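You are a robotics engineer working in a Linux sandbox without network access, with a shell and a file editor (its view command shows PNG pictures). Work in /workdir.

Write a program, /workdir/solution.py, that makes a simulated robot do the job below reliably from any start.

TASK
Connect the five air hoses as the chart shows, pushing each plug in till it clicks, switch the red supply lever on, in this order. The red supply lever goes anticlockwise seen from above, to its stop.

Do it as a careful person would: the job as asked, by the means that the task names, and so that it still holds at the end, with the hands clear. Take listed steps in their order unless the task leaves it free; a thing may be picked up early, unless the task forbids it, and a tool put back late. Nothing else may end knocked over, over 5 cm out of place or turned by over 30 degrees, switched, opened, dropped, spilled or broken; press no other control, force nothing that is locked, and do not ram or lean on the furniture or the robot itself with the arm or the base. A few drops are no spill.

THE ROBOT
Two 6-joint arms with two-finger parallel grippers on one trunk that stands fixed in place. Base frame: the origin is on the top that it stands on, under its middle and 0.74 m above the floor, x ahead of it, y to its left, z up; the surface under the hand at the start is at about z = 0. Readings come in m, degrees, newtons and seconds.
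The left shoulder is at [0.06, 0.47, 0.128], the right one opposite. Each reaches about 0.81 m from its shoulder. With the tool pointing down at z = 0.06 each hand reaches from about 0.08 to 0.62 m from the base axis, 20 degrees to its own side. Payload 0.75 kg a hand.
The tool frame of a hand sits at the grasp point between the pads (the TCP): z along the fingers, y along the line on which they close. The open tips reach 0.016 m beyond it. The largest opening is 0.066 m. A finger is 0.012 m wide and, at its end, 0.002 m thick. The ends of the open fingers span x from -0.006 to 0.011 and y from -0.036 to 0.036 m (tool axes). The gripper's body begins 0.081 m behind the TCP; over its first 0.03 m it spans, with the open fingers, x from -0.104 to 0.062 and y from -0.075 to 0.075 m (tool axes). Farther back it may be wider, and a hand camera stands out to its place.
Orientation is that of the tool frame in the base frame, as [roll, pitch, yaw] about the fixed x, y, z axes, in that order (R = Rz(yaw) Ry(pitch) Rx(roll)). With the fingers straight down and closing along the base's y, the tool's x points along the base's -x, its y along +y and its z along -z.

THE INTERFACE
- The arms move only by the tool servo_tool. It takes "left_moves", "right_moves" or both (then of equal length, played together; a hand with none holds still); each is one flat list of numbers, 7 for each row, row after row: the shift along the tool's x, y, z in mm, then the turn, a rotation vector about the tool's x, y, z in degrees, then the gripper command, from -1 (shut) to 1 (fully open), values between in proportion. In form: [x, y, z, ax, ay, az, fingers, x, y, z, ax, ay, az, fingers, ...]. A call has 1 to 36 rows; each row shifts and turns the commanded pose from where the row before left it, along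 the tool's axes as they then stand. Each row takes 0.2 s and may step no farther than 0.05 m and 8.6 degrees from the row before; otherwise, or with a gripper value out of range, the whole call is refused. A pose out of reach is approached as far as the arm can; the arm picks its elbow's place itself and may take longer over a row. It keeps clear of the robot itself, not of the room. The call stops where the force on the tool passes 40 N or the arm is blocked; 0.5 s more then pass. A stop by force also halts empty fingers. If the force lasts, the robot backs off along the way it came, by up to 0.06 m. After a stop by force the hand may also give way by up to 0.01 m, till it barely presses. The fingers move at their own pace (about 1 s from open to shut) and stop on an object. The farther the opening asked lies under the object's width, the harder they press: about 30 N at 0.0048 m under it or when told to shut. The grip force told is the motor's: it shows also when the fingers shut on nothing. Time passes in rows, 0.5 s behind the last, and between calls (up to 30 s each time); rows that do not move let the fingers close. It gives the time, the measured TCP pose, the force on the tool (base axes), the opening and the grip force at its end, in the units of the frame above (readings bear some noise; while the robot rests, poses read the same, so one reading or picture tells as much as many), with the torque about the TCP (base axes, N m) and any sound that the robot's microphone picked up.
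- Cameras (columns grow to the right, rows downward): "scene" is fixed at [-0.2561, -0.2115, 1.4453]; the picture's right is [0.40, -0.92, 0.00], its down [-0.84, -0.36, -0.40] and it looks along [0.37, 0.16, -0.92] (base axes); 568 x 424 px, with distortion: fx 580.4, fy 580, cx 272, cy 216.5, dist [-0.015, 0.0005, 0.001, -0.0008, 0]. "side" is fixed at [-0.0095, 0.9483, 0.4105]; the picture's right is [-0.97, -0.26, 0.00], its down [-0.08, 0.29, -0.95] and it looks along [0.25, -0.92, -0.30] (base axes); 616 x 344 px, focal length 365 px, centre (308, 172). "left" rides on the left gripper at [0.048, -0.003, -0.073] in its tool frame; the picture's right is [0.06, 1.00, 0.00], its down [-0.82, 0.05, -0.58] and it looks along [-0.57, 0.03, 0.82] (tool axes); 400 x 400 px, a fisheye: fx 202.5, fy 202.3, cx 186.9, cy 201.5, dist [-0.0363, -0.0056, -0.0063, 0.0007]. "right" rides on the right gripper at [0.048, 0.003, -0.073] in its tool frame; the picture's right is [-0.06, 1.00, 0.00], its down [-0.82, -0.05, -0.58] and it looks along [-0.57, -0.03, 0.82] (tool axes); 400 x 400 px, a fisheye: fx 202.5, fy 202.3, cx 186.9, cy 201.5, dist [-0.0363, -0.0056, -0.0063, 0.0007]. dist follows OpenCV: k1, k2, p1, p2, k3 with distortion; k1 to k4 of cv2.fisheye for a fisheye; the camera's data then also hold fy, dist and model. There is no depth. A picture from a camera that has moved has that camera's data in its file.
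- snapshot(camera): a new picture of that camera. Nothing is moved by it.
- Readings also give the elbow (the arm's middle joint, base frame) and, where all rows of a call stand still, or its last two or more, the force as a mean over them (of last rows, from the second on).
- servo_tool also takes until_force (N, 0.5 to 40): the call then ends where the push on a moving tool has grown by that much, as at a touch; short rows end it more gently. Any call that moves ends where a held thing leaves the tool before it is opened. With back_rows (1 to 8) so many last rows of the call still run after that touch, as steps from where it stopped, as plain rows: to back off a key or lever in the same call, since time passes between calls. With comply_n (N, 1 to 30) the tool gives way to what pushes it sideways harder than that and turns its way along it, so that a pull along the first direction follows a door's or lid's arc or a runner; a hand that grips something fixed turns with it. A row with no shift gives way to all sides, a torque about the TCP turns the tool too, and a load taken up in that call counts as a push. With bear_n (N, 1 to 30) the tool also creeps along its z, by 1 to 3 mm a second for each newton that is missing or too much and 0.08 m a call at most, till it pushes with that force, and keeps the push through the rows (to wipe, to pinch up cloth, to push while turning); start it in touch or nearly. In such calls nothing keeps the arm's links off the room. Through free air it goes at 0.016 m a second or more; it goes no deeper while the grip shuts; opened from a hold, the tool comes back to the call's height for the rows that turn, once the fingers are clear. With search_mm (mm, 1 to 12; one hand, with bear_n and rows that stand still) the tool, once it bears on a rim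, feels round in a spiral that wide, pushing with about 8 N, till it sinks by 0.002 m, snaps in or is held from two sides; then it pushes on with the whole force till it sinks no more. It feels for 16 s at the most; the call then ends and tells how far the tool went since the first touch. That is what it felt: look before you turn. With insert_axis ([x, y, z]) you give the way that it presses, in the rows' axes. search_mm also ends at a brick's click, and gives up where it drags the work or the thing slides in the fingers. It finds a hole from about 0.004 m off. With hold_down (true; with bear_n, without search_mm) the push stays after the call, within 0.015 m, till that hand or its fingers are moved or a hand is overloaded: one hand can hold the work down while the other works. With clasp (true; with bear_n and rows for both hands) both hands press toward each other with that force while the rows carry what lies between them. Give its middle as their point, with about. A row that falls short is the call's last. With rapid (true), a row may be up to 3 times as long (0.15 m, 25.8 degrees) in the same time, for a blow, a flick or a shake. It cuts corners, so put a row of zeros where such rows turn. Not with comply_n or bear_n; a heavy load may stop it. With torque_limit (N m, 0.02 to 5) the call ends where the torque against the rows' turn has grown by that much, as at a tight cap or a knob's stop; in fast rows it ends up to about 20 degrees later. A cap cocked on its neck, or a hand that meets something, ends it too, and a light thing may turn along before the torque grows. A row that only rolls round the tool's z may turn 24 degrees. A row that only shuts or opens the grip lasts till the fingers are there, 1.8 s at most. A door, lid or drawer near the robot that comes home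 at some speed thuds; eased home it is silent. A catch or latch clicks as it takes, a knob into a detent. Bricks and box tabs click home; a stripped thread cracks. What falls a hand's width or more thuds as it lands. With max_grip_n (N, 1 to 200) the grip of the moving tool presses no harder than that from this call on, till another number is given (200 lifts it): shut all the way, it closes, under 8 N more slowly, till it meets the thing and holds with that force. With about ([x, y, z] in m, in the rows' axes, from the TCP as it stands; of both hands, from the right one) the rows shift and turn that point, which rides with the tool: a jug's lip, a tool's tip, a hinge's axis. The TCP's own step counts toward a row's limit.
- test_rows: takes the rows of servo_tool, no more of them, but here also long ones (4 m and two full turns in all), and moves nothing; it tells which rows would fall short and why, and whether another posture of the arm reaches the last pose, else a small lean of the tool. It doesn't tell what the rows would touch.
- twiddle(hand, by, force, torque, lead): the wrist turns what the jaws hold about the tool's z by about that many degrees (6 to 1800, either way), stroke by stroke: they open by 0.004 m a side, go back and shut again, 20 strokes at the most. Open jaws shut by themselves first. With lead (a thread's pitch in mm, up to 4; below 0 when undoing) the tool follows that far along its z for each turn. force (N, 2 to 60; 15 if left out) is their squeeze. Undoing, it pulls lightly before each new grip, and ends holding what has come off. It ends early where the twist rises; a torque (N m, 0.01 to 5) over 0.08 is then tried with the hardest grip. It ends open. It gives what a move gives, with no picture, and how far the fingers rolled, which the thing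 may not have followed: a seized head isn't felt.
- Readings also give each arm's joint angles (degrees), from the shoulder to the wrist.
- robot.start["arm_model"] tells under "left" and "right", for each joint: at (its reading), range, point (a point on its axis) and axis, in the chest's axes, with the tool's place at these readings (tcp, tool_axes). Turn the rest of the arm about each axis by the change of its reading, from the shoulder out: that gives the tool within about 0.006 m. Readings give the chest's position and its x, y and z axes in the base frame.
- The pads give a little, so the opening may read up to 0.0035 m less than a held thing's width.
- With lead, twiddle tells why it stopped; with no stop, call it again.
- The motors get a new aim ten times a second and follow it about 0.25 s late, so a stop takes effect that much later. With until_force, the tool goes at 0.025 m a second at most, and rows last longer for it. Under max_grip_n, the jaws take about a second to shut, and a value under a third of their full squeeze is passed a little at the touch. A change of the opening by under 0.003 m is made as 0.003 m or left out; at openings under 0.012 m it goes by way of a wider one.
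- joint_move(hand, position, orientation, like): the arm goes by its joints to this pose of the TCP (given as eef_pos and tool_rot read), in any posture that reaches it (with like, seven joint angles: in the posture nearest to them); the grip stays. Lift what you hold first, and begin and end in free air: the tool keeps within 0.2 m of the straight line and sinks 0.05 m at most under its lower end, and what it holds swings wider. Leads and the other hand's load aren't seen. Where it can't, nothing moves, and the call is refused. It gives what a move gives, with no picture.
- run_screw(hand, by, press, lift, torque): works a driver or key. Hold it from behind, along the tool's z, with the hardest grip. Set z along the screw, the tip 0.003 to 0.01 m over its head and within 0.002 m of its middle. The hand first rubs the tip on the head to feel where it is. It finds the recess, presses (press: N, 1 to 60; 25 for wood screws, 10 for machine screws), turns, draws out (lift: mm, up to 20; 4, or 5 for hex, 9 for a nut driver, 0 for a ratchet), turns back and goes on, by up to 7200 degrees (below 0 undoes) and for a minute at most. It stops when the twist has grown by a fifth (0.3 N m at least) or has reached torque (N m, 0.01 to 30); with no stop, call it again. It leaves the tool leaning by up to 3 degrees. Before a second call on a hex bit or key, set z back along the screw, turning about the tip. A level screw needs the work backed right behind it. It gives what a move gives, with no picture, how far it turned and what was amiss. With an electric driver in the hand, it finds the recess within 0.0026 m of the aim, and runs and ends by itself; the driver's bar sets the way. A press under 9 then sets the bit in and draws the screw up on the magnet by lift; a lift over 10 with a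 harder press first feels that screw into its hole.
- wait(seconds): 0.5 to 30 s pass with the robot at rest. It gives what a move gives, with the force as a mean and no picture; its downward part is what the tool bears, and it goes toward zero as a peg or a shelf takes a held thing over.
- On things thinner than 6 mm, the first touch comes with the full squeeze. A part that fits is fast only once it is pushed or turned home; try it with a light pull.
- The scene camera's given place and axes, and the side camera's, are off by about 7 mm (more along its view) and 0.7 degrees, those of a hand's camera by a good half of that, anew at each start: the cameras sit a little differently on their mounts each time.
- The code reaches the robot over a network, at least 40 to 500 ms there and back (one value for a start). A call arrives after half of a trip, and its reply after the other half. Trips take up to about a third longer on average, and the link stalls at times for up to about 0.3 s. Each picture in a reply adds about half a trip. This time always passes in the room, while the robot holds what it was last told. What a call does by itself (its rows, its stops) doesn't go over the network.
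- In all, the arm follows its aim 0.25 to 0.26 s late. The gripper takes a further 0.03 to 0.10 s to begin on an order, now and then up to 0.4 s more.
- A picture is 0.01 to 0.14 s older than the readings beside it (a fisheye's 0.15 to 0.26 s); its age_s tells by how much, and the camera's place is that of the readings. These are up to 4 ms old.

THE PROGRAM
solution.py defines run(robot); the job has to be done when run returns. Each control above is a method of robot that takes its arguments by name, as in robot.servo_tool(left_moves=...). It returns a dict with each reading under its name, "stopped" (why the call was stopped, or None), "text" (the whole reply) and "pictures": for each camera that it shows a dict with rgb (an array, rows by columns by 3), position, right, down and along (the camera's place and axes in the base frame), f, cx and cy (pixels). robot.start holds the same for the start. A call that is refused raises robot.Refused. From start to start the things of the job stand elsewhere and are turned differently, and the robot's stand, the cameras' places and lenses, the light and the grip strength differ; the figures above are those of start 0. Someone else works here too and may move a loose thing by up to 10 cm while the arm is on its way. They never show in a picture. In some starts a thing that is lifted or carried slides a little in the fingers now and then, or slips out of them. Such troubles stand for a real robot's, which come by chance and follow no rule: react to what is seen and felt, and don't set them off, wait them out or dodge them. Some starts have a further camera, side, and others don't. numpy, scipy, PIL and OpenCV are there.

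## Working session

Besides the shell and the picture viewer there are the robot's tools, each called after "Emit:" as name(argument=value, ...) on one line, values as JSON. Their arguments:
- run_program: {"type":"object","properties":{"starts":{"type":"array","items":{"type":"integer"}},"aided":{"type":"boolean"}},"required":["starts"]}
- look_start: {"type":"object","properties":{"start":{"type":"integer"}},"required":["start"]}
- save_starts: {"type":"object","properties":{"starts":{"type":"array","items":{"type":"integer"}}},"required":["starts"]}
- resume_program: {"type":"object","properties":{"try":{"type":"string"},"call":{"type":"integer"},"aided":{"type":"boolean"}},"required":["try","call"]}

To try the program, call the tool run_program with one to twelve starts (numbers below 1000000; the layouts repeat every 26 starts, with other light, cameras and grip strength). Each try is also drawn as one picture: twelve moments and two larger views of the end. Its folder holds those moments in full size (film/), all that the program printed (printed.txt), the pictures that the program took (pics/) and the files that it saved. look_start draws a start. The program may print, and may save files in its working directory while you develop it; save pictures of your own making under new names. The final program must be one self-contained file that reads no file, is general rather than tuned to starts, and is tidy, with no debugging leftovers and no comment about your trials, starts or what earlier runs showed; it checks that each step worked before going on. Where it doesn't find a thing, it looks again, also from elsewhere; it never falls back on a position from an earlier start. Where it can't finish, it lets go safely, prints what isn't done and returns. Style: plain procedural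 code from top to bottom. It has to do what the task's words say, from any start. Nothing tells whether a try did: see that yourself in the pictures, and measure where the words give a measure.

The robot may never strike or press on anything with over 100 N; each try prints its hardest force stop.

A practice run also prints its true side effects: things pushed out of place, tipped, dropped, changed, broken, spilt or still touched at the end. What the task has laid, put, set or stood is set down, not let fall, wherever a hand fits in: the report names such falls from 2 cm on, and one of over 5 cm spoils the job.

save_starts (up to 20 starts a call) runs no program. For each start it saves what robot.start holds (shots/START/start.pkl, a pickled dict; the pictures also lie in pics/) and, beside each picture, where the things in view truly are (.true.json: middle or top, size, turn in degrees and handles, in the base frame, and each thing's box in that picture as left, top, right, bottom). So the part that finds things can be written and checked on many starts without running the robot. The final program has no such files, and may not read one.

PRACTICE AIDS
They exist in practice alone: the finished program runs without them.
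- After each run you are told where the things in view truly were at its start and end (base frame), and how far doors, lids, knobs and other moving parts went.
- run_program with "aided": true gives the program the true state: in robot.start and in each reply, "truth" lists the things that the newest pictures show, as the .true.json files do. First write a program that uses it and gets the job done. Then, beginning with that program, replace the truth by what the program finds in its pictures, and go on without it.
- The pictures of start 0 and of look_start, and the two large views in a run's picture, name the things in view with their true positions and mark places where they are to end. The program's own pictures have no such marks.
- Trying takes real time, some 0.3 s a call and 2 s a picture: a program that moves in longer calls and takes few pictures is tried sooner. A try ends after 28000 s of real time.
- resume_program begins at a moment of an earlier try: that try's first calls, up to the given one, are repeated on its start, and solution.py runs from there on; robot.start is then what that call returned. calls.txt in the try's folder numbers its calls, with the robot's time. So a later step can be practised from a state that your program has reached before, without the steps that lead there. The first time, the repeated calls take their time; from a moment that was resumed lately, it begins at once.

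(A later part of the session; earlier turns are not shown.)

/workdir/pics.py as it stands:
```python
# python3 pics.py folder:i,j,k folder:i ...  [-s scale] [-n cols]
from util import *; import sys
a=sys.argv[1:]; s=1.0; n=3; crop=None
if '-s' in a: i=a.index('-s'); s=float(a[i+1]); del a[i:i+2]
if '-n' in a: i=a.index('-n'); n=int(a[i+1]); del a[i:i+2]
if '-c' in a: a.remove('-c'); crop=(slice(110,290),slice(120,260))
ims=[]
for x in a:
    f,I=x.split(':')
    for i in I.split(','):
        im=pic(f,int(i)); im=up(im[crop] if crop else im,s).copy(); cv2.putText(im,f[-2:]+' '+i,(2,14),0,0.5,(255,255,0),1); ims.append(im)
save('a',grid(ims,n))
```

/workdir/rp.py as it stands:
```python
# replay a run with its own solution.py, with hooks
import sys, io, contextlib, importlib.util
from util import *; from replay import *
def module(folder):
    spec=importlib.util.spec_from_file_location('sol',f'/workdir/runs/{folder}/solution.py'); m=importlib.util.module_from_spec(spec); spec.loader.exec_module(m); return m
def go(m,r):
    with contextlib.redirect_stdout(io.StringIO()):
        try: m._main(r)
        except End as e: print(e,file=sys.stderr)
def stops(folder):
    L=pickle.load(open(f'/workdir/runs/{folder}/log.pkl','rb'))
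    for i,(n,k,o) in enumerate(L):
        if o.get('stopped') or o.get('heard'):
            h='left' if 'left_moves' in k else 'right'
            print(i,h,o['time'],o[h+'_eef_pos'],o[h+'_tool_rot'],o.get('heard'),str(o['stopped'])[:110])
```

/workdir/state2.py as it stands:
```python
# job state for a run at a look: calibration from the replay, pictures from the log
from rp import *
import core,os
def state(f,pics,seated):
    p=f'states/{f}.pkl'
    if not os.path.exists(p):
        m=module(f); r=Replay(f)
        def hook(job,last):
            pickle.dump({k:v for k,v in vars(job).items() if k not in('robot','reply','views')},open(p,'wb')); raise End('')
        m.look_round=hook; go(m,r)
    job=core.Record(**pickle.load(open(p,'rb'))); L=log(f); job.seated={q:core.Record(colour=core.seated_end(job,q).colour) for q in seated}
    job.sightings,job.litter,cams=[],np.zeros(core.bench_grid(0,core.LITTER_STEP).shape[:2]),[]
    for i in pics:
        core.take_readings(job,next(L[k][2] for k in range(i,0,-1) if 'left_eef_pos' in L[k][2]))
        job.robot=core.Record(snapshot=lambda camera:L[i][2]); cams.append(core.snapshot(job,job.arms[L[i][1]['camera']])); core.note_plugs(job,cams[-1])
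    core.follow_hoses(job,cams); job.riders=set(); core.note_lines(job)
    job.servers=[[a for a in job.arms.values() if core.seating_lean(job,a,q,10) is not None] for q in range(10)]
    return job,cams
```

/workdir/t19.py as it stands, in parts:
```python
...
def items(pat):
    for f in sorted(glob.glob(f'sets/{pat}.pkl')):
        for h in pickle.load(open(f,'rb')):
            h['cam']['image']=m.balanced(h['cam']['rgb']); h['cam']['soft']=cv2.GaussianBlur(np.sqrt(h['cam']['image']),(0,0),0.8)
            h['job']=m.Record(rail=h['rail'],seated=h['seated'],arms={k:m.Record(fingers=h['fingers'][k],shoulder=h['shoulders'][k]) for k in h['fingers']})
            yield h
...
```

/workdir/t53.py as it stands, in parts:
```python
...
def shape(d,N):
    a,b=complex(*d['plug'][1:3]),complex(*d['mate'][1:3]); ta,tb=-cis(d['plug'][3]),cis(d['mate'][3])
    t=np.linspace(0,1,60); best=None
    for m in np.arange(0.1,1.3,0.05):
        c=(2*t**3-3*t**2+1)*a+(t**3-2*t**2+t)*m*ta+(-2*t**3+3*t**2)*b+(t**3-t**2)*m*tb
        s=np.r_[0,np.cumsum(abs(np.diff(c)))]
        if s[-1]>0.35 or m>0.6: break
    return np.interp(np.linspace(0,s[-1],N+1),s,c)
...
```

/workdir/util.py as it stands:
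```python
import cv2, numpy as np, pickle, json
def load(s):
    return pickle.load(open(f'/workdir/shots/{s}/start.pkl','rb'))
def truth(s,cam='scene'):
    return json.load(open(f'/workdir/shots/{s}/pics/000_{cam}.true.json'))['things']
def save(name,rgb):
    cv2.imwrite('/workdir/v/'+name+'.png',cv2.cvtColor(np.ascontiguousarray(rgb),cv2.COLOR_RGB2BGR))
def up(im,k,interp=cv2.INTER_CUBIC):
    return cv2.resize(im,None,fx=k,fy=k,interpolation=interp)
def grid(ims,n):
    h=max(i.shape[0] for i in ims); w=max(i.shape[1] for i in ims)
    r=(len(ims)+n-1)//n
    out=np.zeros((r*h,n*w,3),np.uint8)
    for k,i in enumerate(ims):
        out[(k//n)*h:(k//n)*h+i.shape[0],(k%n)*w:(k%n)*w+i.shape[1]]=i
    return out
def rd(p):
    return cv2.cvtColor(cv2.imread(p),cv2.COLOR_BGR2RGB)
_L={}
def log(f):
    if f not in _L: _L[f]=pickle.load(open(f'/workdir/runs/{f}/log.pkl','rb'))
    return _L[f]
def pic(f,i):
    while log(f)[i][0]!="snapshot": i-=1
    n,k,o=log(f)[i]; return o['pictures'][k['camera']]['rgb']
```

```bash
cd /workdir; python3 summ.py 034_start351 | cut -c1-170 | head -40; sed -n '/MAIN 1$/,$p' runs/034_start351/dev.txt | grep -v "\[pic" | cut -c1-200 | head -40;  grep -h STOPPED runs/034_start3{48,58,50,54}/dev.txt | sed 's/.*stopped in//' | cut -c1-60 | sort | uniq -c
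```

```text
== 034_start351

k12 #87 R black .35 -.43 -80 . 10 .2 .2 -> CB h101(10) P(23,16!)
k12 #165 R black .32 -.04 26 . 10 .2 .2 -> M2 h179(10) P(23,15!)
k12 #243 R red .21 .08 73 . 10 .1 2.9 -> .23 -.35 -61
k12 #299 R red .19 -.00 89 . 10 .0 .0 -> M4 h313(10) <b> P(23,15!)
bla>red k12 #377 R red .21 -.29 -94 . 10 .4 5.7 -> .16 -.23 -75
k12 #435 R red .16 -.23 -82 . 10 .3 .3 -> CA h449(10) P(18,15!)
k12 #514 L green .35 .13 88 -24 . 6.4 11.3 -> .2 .29 -129 w15.0/15.0 <short>
k11 #563 L green .17 .30 -142 . 10 .0 .1 -> P1 h577(10) P(23,17!)
k12 #641 L blue .09 .05 -82 . 10 .0 5.2 -> .08 .21 60
k12 (gone green #701) #701 L green .31 .46 62 . 10 .0 11.9 -> 'TUG' .28 .41 -.04 -.06 off[-0.0.0.]0.2597121395170689 pinch2.4
k12 (gone green #759) #761 L blue .09 -.12 -74 . 20 .4 15.2 -> M1 h775(20) P(18,17!)
k12 (gone green #840) #840 L green .27 .41 52 . 10 .0 15.1 -> 'TUG' .23 .36 -.01 -.07 off[-0.0.0.]0.2573487482964993 pinch2.4
k12 #896 L green .24 .35 39 . 10 .0 .0 -> S1 notseen#903 score 0.36 body 1.00 hose 0.80
k12 (gone green #957) #957 L green .24 .35 38 . 10 .0 15.0 -> 'TUG' .2 .31 -.01 -.07 off[-0.60.80.]0.5023753046989441 pinch2.4
k12 #1013 L green .22 .30 46 . 10 .0 .0 -> S1 h1027(10) P(18,17!)
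k12 #1088 L blue .07 .22 -48 . 10 .0 25.1 -> 'TUG' .14 .13 .07 -.13 offNone0.0
k12 #1134 L blue .07 .22 -31 . 10 .0 27.6 -> 'TUG' .17 .10 .1 -.04 offNone0.016626136004924776
k12 (gone blue #1184) #1184 L blue .08 .21 -28 . 10 .0 28.2 -> 'TUG' .20 .09 .1 -.04 offNone0.003740370646119118
k12 #1230 L blue .07 .22 -51 . 10 .5 30.1 -> 'TUG' .11 .18 .08 -.07 offNone0.0
k12 #1276 L blue .07 .22 -230 . 10 1.8 33.0 -> 'TUG' .14 .13 .07 -.13 offNone0.0
k11 (gone blue #1319) #1319 L blue .07 .21 -211 . 10 1.8 34.4 -> 'TUG' .17 .10 .1 -.04 offNone0.0
k12 #1365 L blue .07 .22 -52 . 10 1.5 35.6 -> 'TUG' .12 .15 .07 -.13 offNone0.0
k12 #1411 L blue .07 .22 -51 . -15 4.6 40.3 -> 'TUG' .15 .13 .07 -.13 offNone0.0
k12 #1457 L blue .07 .22 -25 . 10 .0 42.0 -> 'TUG' .22 .07 .05 -.05 offNone0.0
k12 #1503 L blue .07 .22 -231 . 10 2.5 40.4 -> 'TUG' .10 .18 .07 -.13 offNone0.0 | Not done: blue hose to SUPPLY P2, yellow hose to S
The blue hose has clicked into MAIN 1
  look 12 yel(0.15,-0.08,-87) yel(0.12,0.27,84) gre(0.27,0.41,59)? blu(0.08,0.22,129)?H 
  closer green [0.27 0.41] cost 1.5 -> None 
1963 left green [0.27 0.41] [52.  0. 10.] 0.038 grasp 0.0 cost 15.1 -> ('TUG', array([0.236, 0.36 ]), array([-0.01, -0.07])) 
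   hose [-0.  0.  0.] 0.2573487482964993
   pinch 2.4 0.6 [-3.9  0.6 14.1]
  look 12 yel(0.15,-0.08,-86) gre(0.25,0.35,40) yel(0.12,0.27,93) blu(0.08,0.22,-57)? 
  closer green [0.248 0.351] cost 0.0 -> (array([0.247, 0.353]), 39) 
2103 left green [0.247 0.353] [39.  0. 10.] 0.038 grasp 0.0 cost 0.0 -> START 1 
   down [0.1 0.2 0.9] gap 2.8 [ 0.9 -1.4  4.8] width 17.0 lifted 17.0
   not seen score 0.36 body 1.00 hose 0.80
  look 12 yel(0.14,-0.08,-85) gre(0.25,0.35,41) blu(0.08,0.22,132)? yel(0.12,0.27,93) 
  closer green [0.247 0.351] cost 3.1 -> None 
2248 left green [0.247 0.351] [38.  0. 10.] 0.038 grasp 0.0 cost 15.0 -> ('TUG', array([0.2  , 0.313]), array([-0.01, -0.07])) 
   hose [-0.6  0.8  0. ] 0.5023753046989441
   pinch 2.4 0.5 [-2.4  2.6 11.4]
  look 12 yel(0.15,-0.08,-86) gre(0.22,0.30,44) blu(0.08,0.22,125) yel(0.12,0.27,95) 
  closer green [0.22  0.299] cost 0.0 -> (array([0.221, 0.302]), 46) 
2388 left green [0.221 0.302] [46.  0. 10.] 0.038 grasp 0.0 cost 0.0 -> START 1 
   down [-0.2  0.7 -0. ] gap 1.9 [-0.2 -0.8  4.6] width 17.0 lifted 17.0
   press -40.0 0 [-44.    5.8  -4.2] [ 4. -2.  4.] [-5.2  5.2  0.5] 17.0  
   press -32.0 0 [-32.5   1.6  -1.8] [ 4.2 -2.8  4.9] [-4.9  6.2 -1.2] 17.0  
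   press -26.0 0 [-26.3   0.8  -0.1] [ 4.4 -3.2  5. ] [-5.6  4.5 -1.5] 17.0  
   press -22.0 0 [-23.2   0.3  -1.2] [ 5.  -3.3  5.6] [-4.5  5.  -2.1] 17.0  
   press -19.0 0 [-19.3   0.1  -1.1] [ 5.1 -3.4  6.2] [-5.1  4.8  0.4] 17.0  
   held True score 0.40 body 1.00 hose 0.80 [ 1.7  0.5 10.7] [ 0.  10.   2.4] TRUTH err [ 2.1  1.1 -0.2] pitch err -0.6
   mouth [-0.1  1.  -0.1] [0. 0. 0.]
   press -15.5 0 [-16.1  -0.8   0.2] [ 5.4 -3.   6.1] [-5.4  5.  -1.8] 17.0  
   press -13.0 0 [-12.9  -0.4  -0.7] [ 5.4 -2.8  6.4] [-4.3  4.  -0.4] 17.0  
   press -10.5 0 [-10.9  -0.3   0.4] [ 5.6 -2.7  6.2] [-6.1  4.4 -1.9] 17.0  
   press -8.0 0 [-7.6 -0.   0.3] [ 5.4 -2.7  6.1] [-6.3  4.8 -1.8] 17.0  
   press -5.5 0 [-5.1  0.2  0.2] [ 5.2 -2.7  6. ] [-6.   4.9 -0.7] 17.0  
   press -3.0 0 [-3.   0.2  0.5] [ 5.2 -2.8  5.7] [-6.4  5.7 -0.8] 17.0  
   press -0.5 0 [-1.1  0.4 -0.5] [ 5.2 -3.   6. ] [-7.2  3.6 -1. ] 17.0  
   press 2.0 0 [ 2.  -0.3 -0.6] [ 5.2 -2.9  6.3] [-5.9  3.3 -2.5] 17.0  
   press 4.0 2 [ 3.7  0.2 -0.4] [ 5.2 -2.9  6.3] [-8.4  4.5 -2. ] 17.0  
   press 5.0 4 [ 5.  -0.2 -0.4] [ 5.2 -2.9  6.3] [-9.4  4.7 -2.7] 17.0  
   press 6.0 8 [ 6.  -0.  -0.2] [ 5.2 -2.9  6.3] [-12.1   3.4  -0.3] 17.0  
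   press 8.0 13 [10.6  0.   0. ] [ 5.2 -2.9  6.3] [-13.7   2.2  -3.2] 17.0  
   press 13.6 18 [16.3 -0.  -0.2] [ 5.2 -2.9  6.3] [-12.8   1.4  -3.2] 17.0 SNAP 
      1  row 3 (left hand): the arm was blocked; the commanded pose 
      1  row 3 (right hand): the arm was blocked; the commanded pose
      5  row 4 (left hand): the arm was blocked; the commanded pose 
      6  row 4 (right hand): the arm was blocked; the commanded pose
     16  row 5 (left hand): the arm was blocked; the commanded pose 
     11  row 5 (right hand): the arm was blocked; the commanded pose
      1  row 6 (right hand): the arm was blocked; the commanded pose
      2  row 7 (left hand): the arm was blocked; the commanded pose 
      1  row 7 (right hand): the arm was blocked; the commanded pose
      4  row 8 (left hand): the arm was blocked; the commanded pose 
      5  row 8 (right hand): the arm was blocked; the commanded pose
      1  row 9 (left hand): the arm was blocked; the commanded pose 
```

```bash
cd /workdir && grep "look " runs/034_start351/dev.txt | cut -c1-250 | head -12; grep -n "pic" runs/034_start351/dev.txt | sed -n '20,40p' | tr -d '\n'; echo; python3 pics.py 034_start351:44,47,48,701,1088,1134 -n 3 -s 1.2 2>&1 | tail -1
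```

```text
  look 12 bla(0.29,-0.10,100) blu(0.13,-0.29,-85) yel(0.14,-0.08,-85) bla(0.35,-0.44,-80) red(0.22,0.09,-105) blu(0.09,0.05,100) red(0.31,0.42,-105) yel(0.12,0.27,94)? gre(0.35,0.13,-86) gre(0.36,0.48,86)?H 
  look 12 bla(0.32,-0.05,21) blu(0.13,-0.30,-85) yel(0.14,-0.08,-87) red(0.22,0.09,-105) blu(0.09,0.05,95) red(0.31,0.42,73) yel(0.12,0.27,95) gre(0.35,0.13,-89) gre(0.36,0.48,87)?H 
  look 12 blu(0.13,-0.29,-82) yel(0.14,-0.08,-87) red(0.22,0.09,-105) blu(0.09,0.05,96) red(0.31,0.42,73) yel(0.12,0.27,93) gre(0.35,0.13,-88) gre(0.35,0.48,89)?H 
  look 12 blu(0.13,-0.29,-84) yel(0.14,-0.08,-86) red(0.23,-0.35,-62) red(0.19,-0.01,86) gre(0.35,0.13,-94) blu(0.09,0.05,95) gre(0.36,0.48,90) yel(0.12,0.27,95) 
  look 12 blu(0.13,-0.29,-85) yel(0.14,-0.08,-86) red(0.22,-0.29,-90) blu(0.09,0.05,96) yel(0.11,0.27,95) gre(0.35,0.13,-92) gre(0.34,0.48,91)?H {('red', 'black')}
  look 12 red(0.17,-0.24,-80) blu(0.13,-0.30,-84) yel(0.14,-0.08,-87) blu(0.09,0.05,95) yel(0.11,0.27,94) gre(0.35,0.13,-93) gre(0.36,0.48,87)?H 
  look 12 blu(0.13,-0.29,-83) yel(0.14,-0.08,-87) blu(0.09,0.05,97) yel(0.11,0.27,96) gre(0.35,0.13,-93) gre(0.35,0.48,89)?H 
  look 11 blu(0.13,-0.29,-85) yel(0.14,-0.08,-87) blu(0.09,0.05,97) gre(0.17,0.30,-132) yel(0.11,0.27,96) gre(0.41,0.56,-141)? 
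  look 12 blu(0.13,-0.29,-86) blu(0.09,0.05,95) yel(0.14,-0.08,-87) yel(0.11,0.27,92)?H 
  look 12 blu(0.10,-0.12,-74) yel(0.14,-0.08,-87) gre(0.31,0.47,60) yel(0.12,0.27,97)? blu(0.09,0.21,-114)? 
  look 12 blu(0.10,-0.12,-76) yel(0.14,-0.08,-85) gre(0.27,0.41,60) yel(0.12,0.27,94)? blu(0.08,0.21,-111)? 
  look 12 yel(0.15,-0.08,-87) yel(0.12,0.27,84) gre(0.27,0.41,59)? blu(0.08,0.22,129)?H 
21:   [pic 41 right]22:   [pic 43 right]23:   [pic 46 right]24:   [pic 47 left]25:   [pic 49 left]26:   [pic 53 right]27:   [pic 57 left]28:   [pic 61 right]29:   [pic 65 left]30:   [pic 69 right]31:   [pic 73 left]32:   [pic 77 right]33:   [pic 81 left]34:   [pic 85 right]36:   [pic 87 right]40:   [pic 94 right]46:   [pic 101 right]66:   [pic 121 right]67:   [pic 124 right]68:   [pic 125 left]69:   [pic 127 left]
```

```bash
cd /workdir && python3 pics.py 034_start351:46,47,49,57,65,73,81,701,1088 -n 3 -s 1.2
```

```text
(no output)
```

View /workdir/v/a.png

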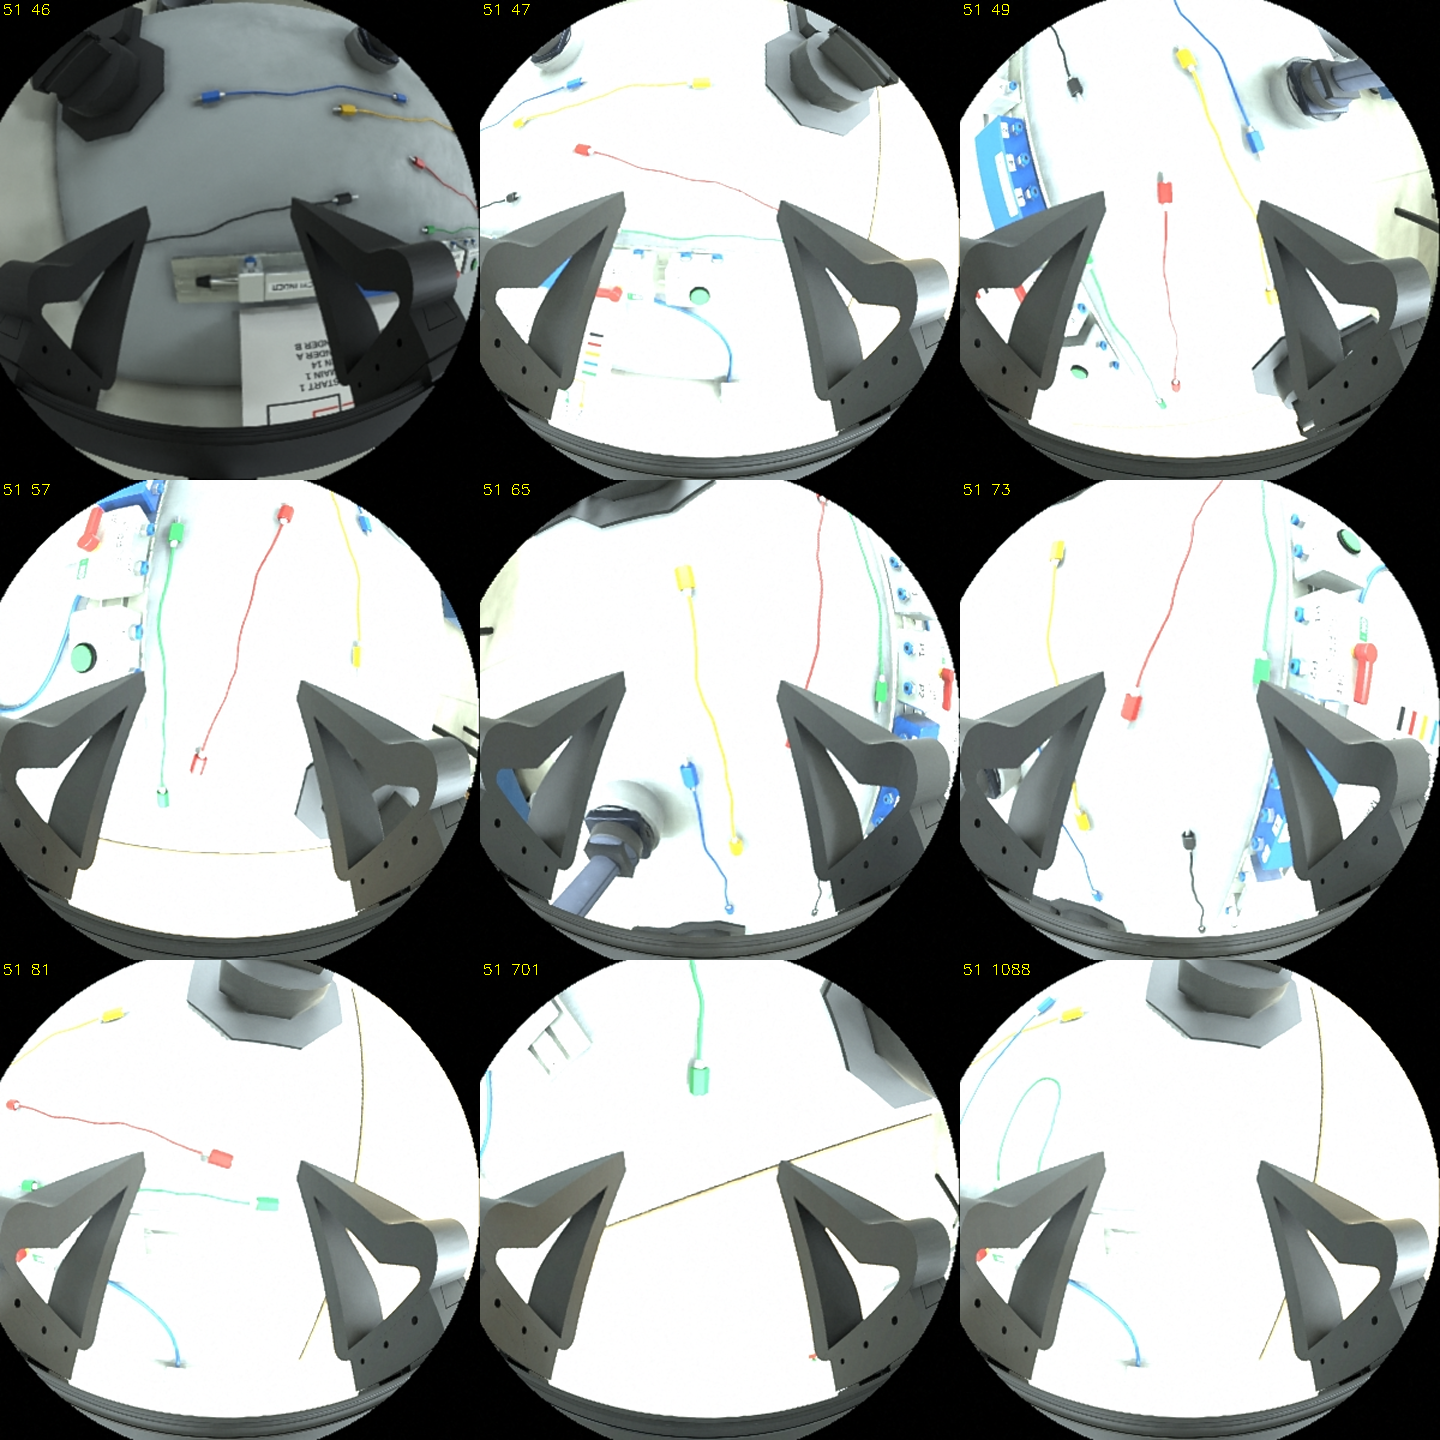

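```bash
cd /workdir
python3 - <<'E'
import glob,cv2,numpy as np,re
rows={}
for d in sorted(glob.glob('runs/0*_start*'))+sorted(glob.glob('shots/*')):
    s=int(re.findall(r'\d+$',d)[0])
    for c in ('left','right','scene'):
        f=glob.glob(d+'/pics/*_%s.png'%c) or glob.glob(d+'/pics/%s*.png'%c)
        if not f: continue
        f=sorted(f)[:6]
        v=[]
        for x in f:
            im=cv2.imread(x); h,w=im.shape[:2]; p=im[h//8:h//2,w//4:3*w//4].reshape(-1,3)
            v.append((np.median(p.max(1)),(p.max(1)>=250).mean()))
        rows[s,c]=np.max(v,0)
print(len({s for s,c in rows}))
for c in ('left','right','scene'):
    a=sorted(((v[0],round(v[1],2),s) for (s,cc),v in rows.items() if cc==c))
    print(c,len(a),'low',[(int(x),s) for x,_,s in a[:5]],'high',[(int(x),float(y),s) for x,y,s in a[-10:]])
E
ls shots | wc -l; cat util.py | head -60
```

```text
117
left 117 low [(94, 6), (108, 24), (108, 335), (110, 7), (110, 16)] high [(172, 0.0, 29), (173, 0.0, 28), (173, 0.0, 264), (177, 0.0, 312), (177, 0.0, 341), (182, 0.01, 267), (189, 0.0, 55), (192, 0.0, 325), (193, 0.01, 33), (255, 0.93, 351)]
right 117 low [(80, 14), (89, 120), (91, 24), (95, 11), (99, 3)] high [(159, 0.0, 354), (162, 0.0, 267), (162, 0.0, 269), (162, 0.0, 358), (164, 0.0, 29), (164, 0.0, 232), (164, 0.0, 327), (165, 0.0, 115), (169, 0.0, 28), (178, 0.0, 316)]
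scene 117 low [(84, 351), (85, 14), (87, 16), (89, 324), (91, 25)] high [(135, 0.0, 261), (136, 0.0, 115), (136, 0.0, 318), (136, 0.0, 358), (137, 0.0, 316), (139, 0.0, 7), (144, 0.0, 29), (144, 0.0, 116), (144, 0.0, 237), (150, 0.0, 12)]
26
import cv2, numpy as np, pickle, json
def load(s):
    return pickle.load(open(f'/workdir/shots/{s}/start.pkl','rb'))
def truth(s,cam='scene'):
    return json.load(open(f'/workdir/shots/{s}/pics/000_{cam}.true.json'))['things']
def save(name,rgb):
    cv2.imwrite('/workdir/v/'+name+'.png',cv2.cvtColor(np.ascontiguousarray(rgb),cv2.COLOR_RGB2BGR))
def up(im,k,interp=cv2.INTER_CUBIC):
    return cv2.resize(im,None,fx=k,fy=k,interpolation=interp)
def grid(ims,n):
    h=max(i.shape[0] for i in ims); w=max(i.shape[1] for i in ims)
    r=(len(ims)+n-1)//n
    out=np.zeros((r*h,n*w,3),np.uint8)
    for k,i in enumerate(ims):
        out[(k//n)*h:(k//n)*h+i.shape[0],(k%n)*w:(k%n)*w+i.shape[1]]=i
    return out
def rd(p):
    return cv2.cvtColor(cv2.imread(p),cv2.COLOR_BGR2RGB)
_L={}
def log(f):
    if f not in _L: _L[f]=pickle.load(open(f'/workdir/runs/{f}/log.pkl','rb'))
    return _L[f]
def pic(f,i):
    while log(f)[i][0]!="snapshot": i-=1
    n,k,o=log(f)[i]; return o['pictures'][k['camera']]['rgb']
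```

```bash
cd /workdir && ls *.py | tr '\n' ' '; cat devhelp.py; cat plan_at.py; cat replay.py 2>/dev/null | head -60
```

```text
ba.py build.py cam.py core.py dev.py devhelp.py e.py e1.py e2.py e3.py e4.py e5.py e6.py e7.py ed.py edge.py edge2.py exp.py exp7.py exp_resume.py final_030.py harvest.py kin.py lib0.py pics.py plan2.py plan_at.py psim.py replay.py rp.py sheet.py solution.py state.py state2.py story.py summ.py t1.py t10.py t11.py t12.py t13.py t14.py t15.py t16.py t17.py t18.py t19.py t2.py t20.py t21.py t22.py t23.py t24.py t25.py t26.py t27.py t28.py t3.py t30.py t31.py t32.py t4.py t40.py t41.py t42.py t43.py t5.py t50.py t51.py t52.py t53.py t54.py t55.py t56.py t57.py t58.py t59.py t6.py t60.py t61.py t62.py t63.py t64.py t65.py t66.py t67.py t68.py t69.py t7.py t70.py t8.py t80.py t81.py t82.py t9.py util.py def check_truth(job,held):
    T=job.robot.truth
    if not T: return ''
    lever=[t for t in T if 'lever' in t['name']]
    if lever: job.pivot=np.array(lever[0]['pivot'])
    place,axes=tool_pose(held.arm); d=axes@held_axes(held.numbers)[:,0]; est=place+axes@held.numbers[:3]+0.0083*d
    c=[t for t in T if t['name']==held.colour+' hose plug']
    if not c or not hasattr(job,'pivot'): return ''
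    t=min(c,key=lambda t:np.linalg.norm(t['centre']-est))
    return 'TRUTH err %s pitch err %.1f'%(((to_rail(job.rail,est)-(t['centre']-job.pivot*[1,1,0]))*1000).round(1),np.degrees(np.arcsin(d[2]))-(t['tilt']-90))
def mm(v): return (np.asarray(v)*1000).round(1)
# python3 plan_at.py folder pic [n]: the planner's best moves in the state of the look that precedes that picture
from core import *; import sys,re,time
from state2 import state
f,at=sys.argv[1],int(sys.argv[2]); n=int(sys.argv[3]) if len(sys.argv)>3 else 6
L=open(f'runs/{f}/dev.txt').read().splitlines(); cur=[]; seated=set(); grp=None
for l in L:
    s=l.strip()
    if s.startswith('[pic'):
        if int(s.split()[1])>at: break
        cur.append(int(s.split()[1]))
    elif s.startswith('look'): grp=cur[-int(s.split()[1]):]; st=sorted(seated); cur=[]
    elif 'clicked into' in s: seated.add(PORT_NAMES.index(s.split('into ')[1]))
    elif 'come out of' in s: seated.discard(PORT_NAMES.index(s.split('out of ')[1]))
job,cams=state(f,grp,st); print(grp,st,[(p.colour,p.place[:2].round(2).tolist(),round(p.yaw)) for p in job.plugs],job.riders)
begun=list({plug.colour for plug in job.plugs if len(free_ports(job, plug.colour)) == 1})
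t=time.time(); M=sorted((m for p in job.plugs for m in moves_for(job,p,begun)),key=lambda m:m.cost); print('%.1f s'%(time.time()-t))
seen=set()
for m in M:
    k=(id(m.plug),m.kind,getattr(m,'port',0))
    if k in seen: continue
    seen.add(k); print('%5.1f'%m.cost,m.kind,m.grasp.arm.hand,m.plug.colour,m.plug.place[:2].round(2),PORT_NAMES[m.port] if m.kind=='seat' else (m.spot.place[:2].round(2),round(m.spot.yaw)) if m.kind=='shift' else (m.grasp.place[:2].round(2),m.pull[:2].round(2)))
    if len(seen)>=n: break
import pickle, numpy as np
class End(Exception): pass
class Replay:
    class Refused(Exception): pass
    def __init__(s, folder, stop=None, loose=False):
        s.log = pickle.load(open(f'/workdir/runs/{folder}/log.pkl','rb')); s.start = s.log[0][2]; s.i = 0; s.stop = stop or len(s.log); s.truth = s.start.get('truth'); s.loose=loose; s.last=s.start
    def __getattr__(s, name):
        def call(**k):
            s.i += 1
            if s.i >= s.stop: raise End('end of log')
            n, kk, out = s.log[s.i]
            if n != name:
                if s.loose and name!='snapshot': s.i-=1; return s.last
                if s.loose:
                    while s.log[s.i][0]!='snapshot': s.i+=1
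                    n,kk,out=s.log[s.i]
                else: raise End(f'call {s.i}: {name} but log has {n}')
            if n!='snapshot': s.last=out
            if out.get('truth'): s.truth = out['truth']
            return out
        return call
```

```bash
cd /workdir && cat state2.py state.py | head -80; python3 - <<'E'
from util import *
L=log('034_start351')
v=[]
for i,(n,k,o) in enumerate(L):
    if n=='snapshot' and k['camera']=='left':
        p=o['pictures']['left']['rgb'][::3,::3].reshape(-1,3).astype(np.float32); top=p.max(1)
        g=p[(top-p.min(1)<0.22*top)&(top>0.55*np.percentile(top,88))]
        v.append((i,*np.median(g,0),(g.min(1)>247).mean()))
v=np.array(v); print(v[:14].round(2)); print(np.percentile(v[:,1:],[0,5,50,100],axis=0).round(2))
print(L[47][2]['truth'][:3])
E
```

```text
# job state for a run at a look: calibration from the replay, pictures from the log
from rp import *
import core,os
def state(f,pics,seated):
    p=f'states/{f}.pkl'
    if not os.path.exists(p):
        m=module(f); r=Replay(f)
        def hook(job,last):
            pickle.dump({k:v for k,v in vars(job).items() if k not in('robot','reply','views')},open(p,'wb')); raise End('')
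        m.look_round=hook; go(m,r)
    job=core.Record(**pickle.load(open(p,'rb'))); L=log(f); job.seated={q:core.Record(colour=core.seated_end(job,q).colour) for q in seated}
    job.sightings,job.litter,cams=[],np.zeros(core.bench_grid(0,core.LITTER_STEP).shape[:2]),[]
    for i in pics:
        core.take_readings(job,next(L[k][2] for k in range(i,0,-1) if 'left_eef_pos' in L[k][2]))
        job.robot=core.Record(snapshot=lambda camera:L[i][2]); cams.append(core.snapshot(job,job.arms[L[i][1]['camera']])); core.note_plugs(job,cams[-1])
    core.follow_hoses(job,cams); job.riders=set(); core.note_lines(job)
    job.servers=[[a for a in job.arms.values() if core.seating_lean(job,a,q,10) is not None] for q in range(10)]
    return job,cams
# python3 state.py folder N : job state at the first look_round/switch_on/check at or after call N
from rp import *
import copy
f,N=sys.argv[1],int(sys.argv[2]); m=module(f); r=Replay(f)
def wrap(name):
    orig=getattr(m,name)
    def hook(job,*a):
        if r.i>=N:
            j=copy.copy(job); j.robot=None; j.views=[]; j.scene=None; j.plugs=[]; j.sightings=[]
            j.phantoms=[m.Record(colour=p.colour,place=p.place) for p in j.phantoms]
            j.failures=[m.Record(angles=g.angles,plug=m.Record(colour=g.plug.colour,place=g.plug.place)) for g in j.failures]
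            t=r.log[r.i][2]['time'] if 'time' in r.log[r.i][2] else None
            pickle.dump(j,open('states/%s_%d.pkl'%(f,r.i),'wb')); print(f,name,'call',r.i,'time',t,job.seated,file=sys.stderr); raise End('')
        return orig(job,*a)
    setattr(m,name,hook)
for n in ('look_round','switch_on','check_connections'):
    if hasattr(m,n): wrap(n)
go(m,r)
[[  5.   255.   255.   255.     0.88]
 [  7.   255.   255.   255.     0.88]
 [  9.   255.   255.   255.     0.85]
 [ 11.   255.   255.   255.     0.88]
 [ 13.   255.   255.   255.     0.88]
 [ 15.   255.   255.   255.     0.87]
 [ 17.   255.   255.   255.     0.83]
 [ 19.   255.   255.   255.     0.88]
 [ 21.   255.   255.   255.     0.87]
 [ 23.   255.   255.   255.     0.85]
 [ 47.   255.   255.   255.     0.86]
 [ 49.   255.   255.   255.     0.82]
 [ 57.   255.   255.   255.     0.87]
 [ 65.   255.   255.   255.     0.84]]
[[254.   255.   255.     0.73]
 [255.   255.   255.     0.82]
 [255.   255.   255.     0.85]
 [255.   255.   255.     0.93]]
[{'name': 'green air hose', 'centre': [0.354, 0.308, 0.003], 'corners': [[0.358, 0.464, 0.008], [0.35, 0.152, 0.008], [0.35, 0.152, 0.008], [0.358, 0.464, 0.008]], 'top_z': 0.008}, {'name': 'green hose plug', 'centre': [0.358, 0.491, 0.008], 'size': [0.016, 0.018, 0.042], 'yaw': 94.0, 'tilt': 90, 'foot_top_z': [0.0, 0.016]}, {'name': 'green hose plug', 'centre': [0.35, 0.125, 0.008], 'size': [0.016, 0.018, 0.042], 'yaw': 36.0, 'tilt': 90, 'foot_top_z': [0.0, 0.016]}]
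```

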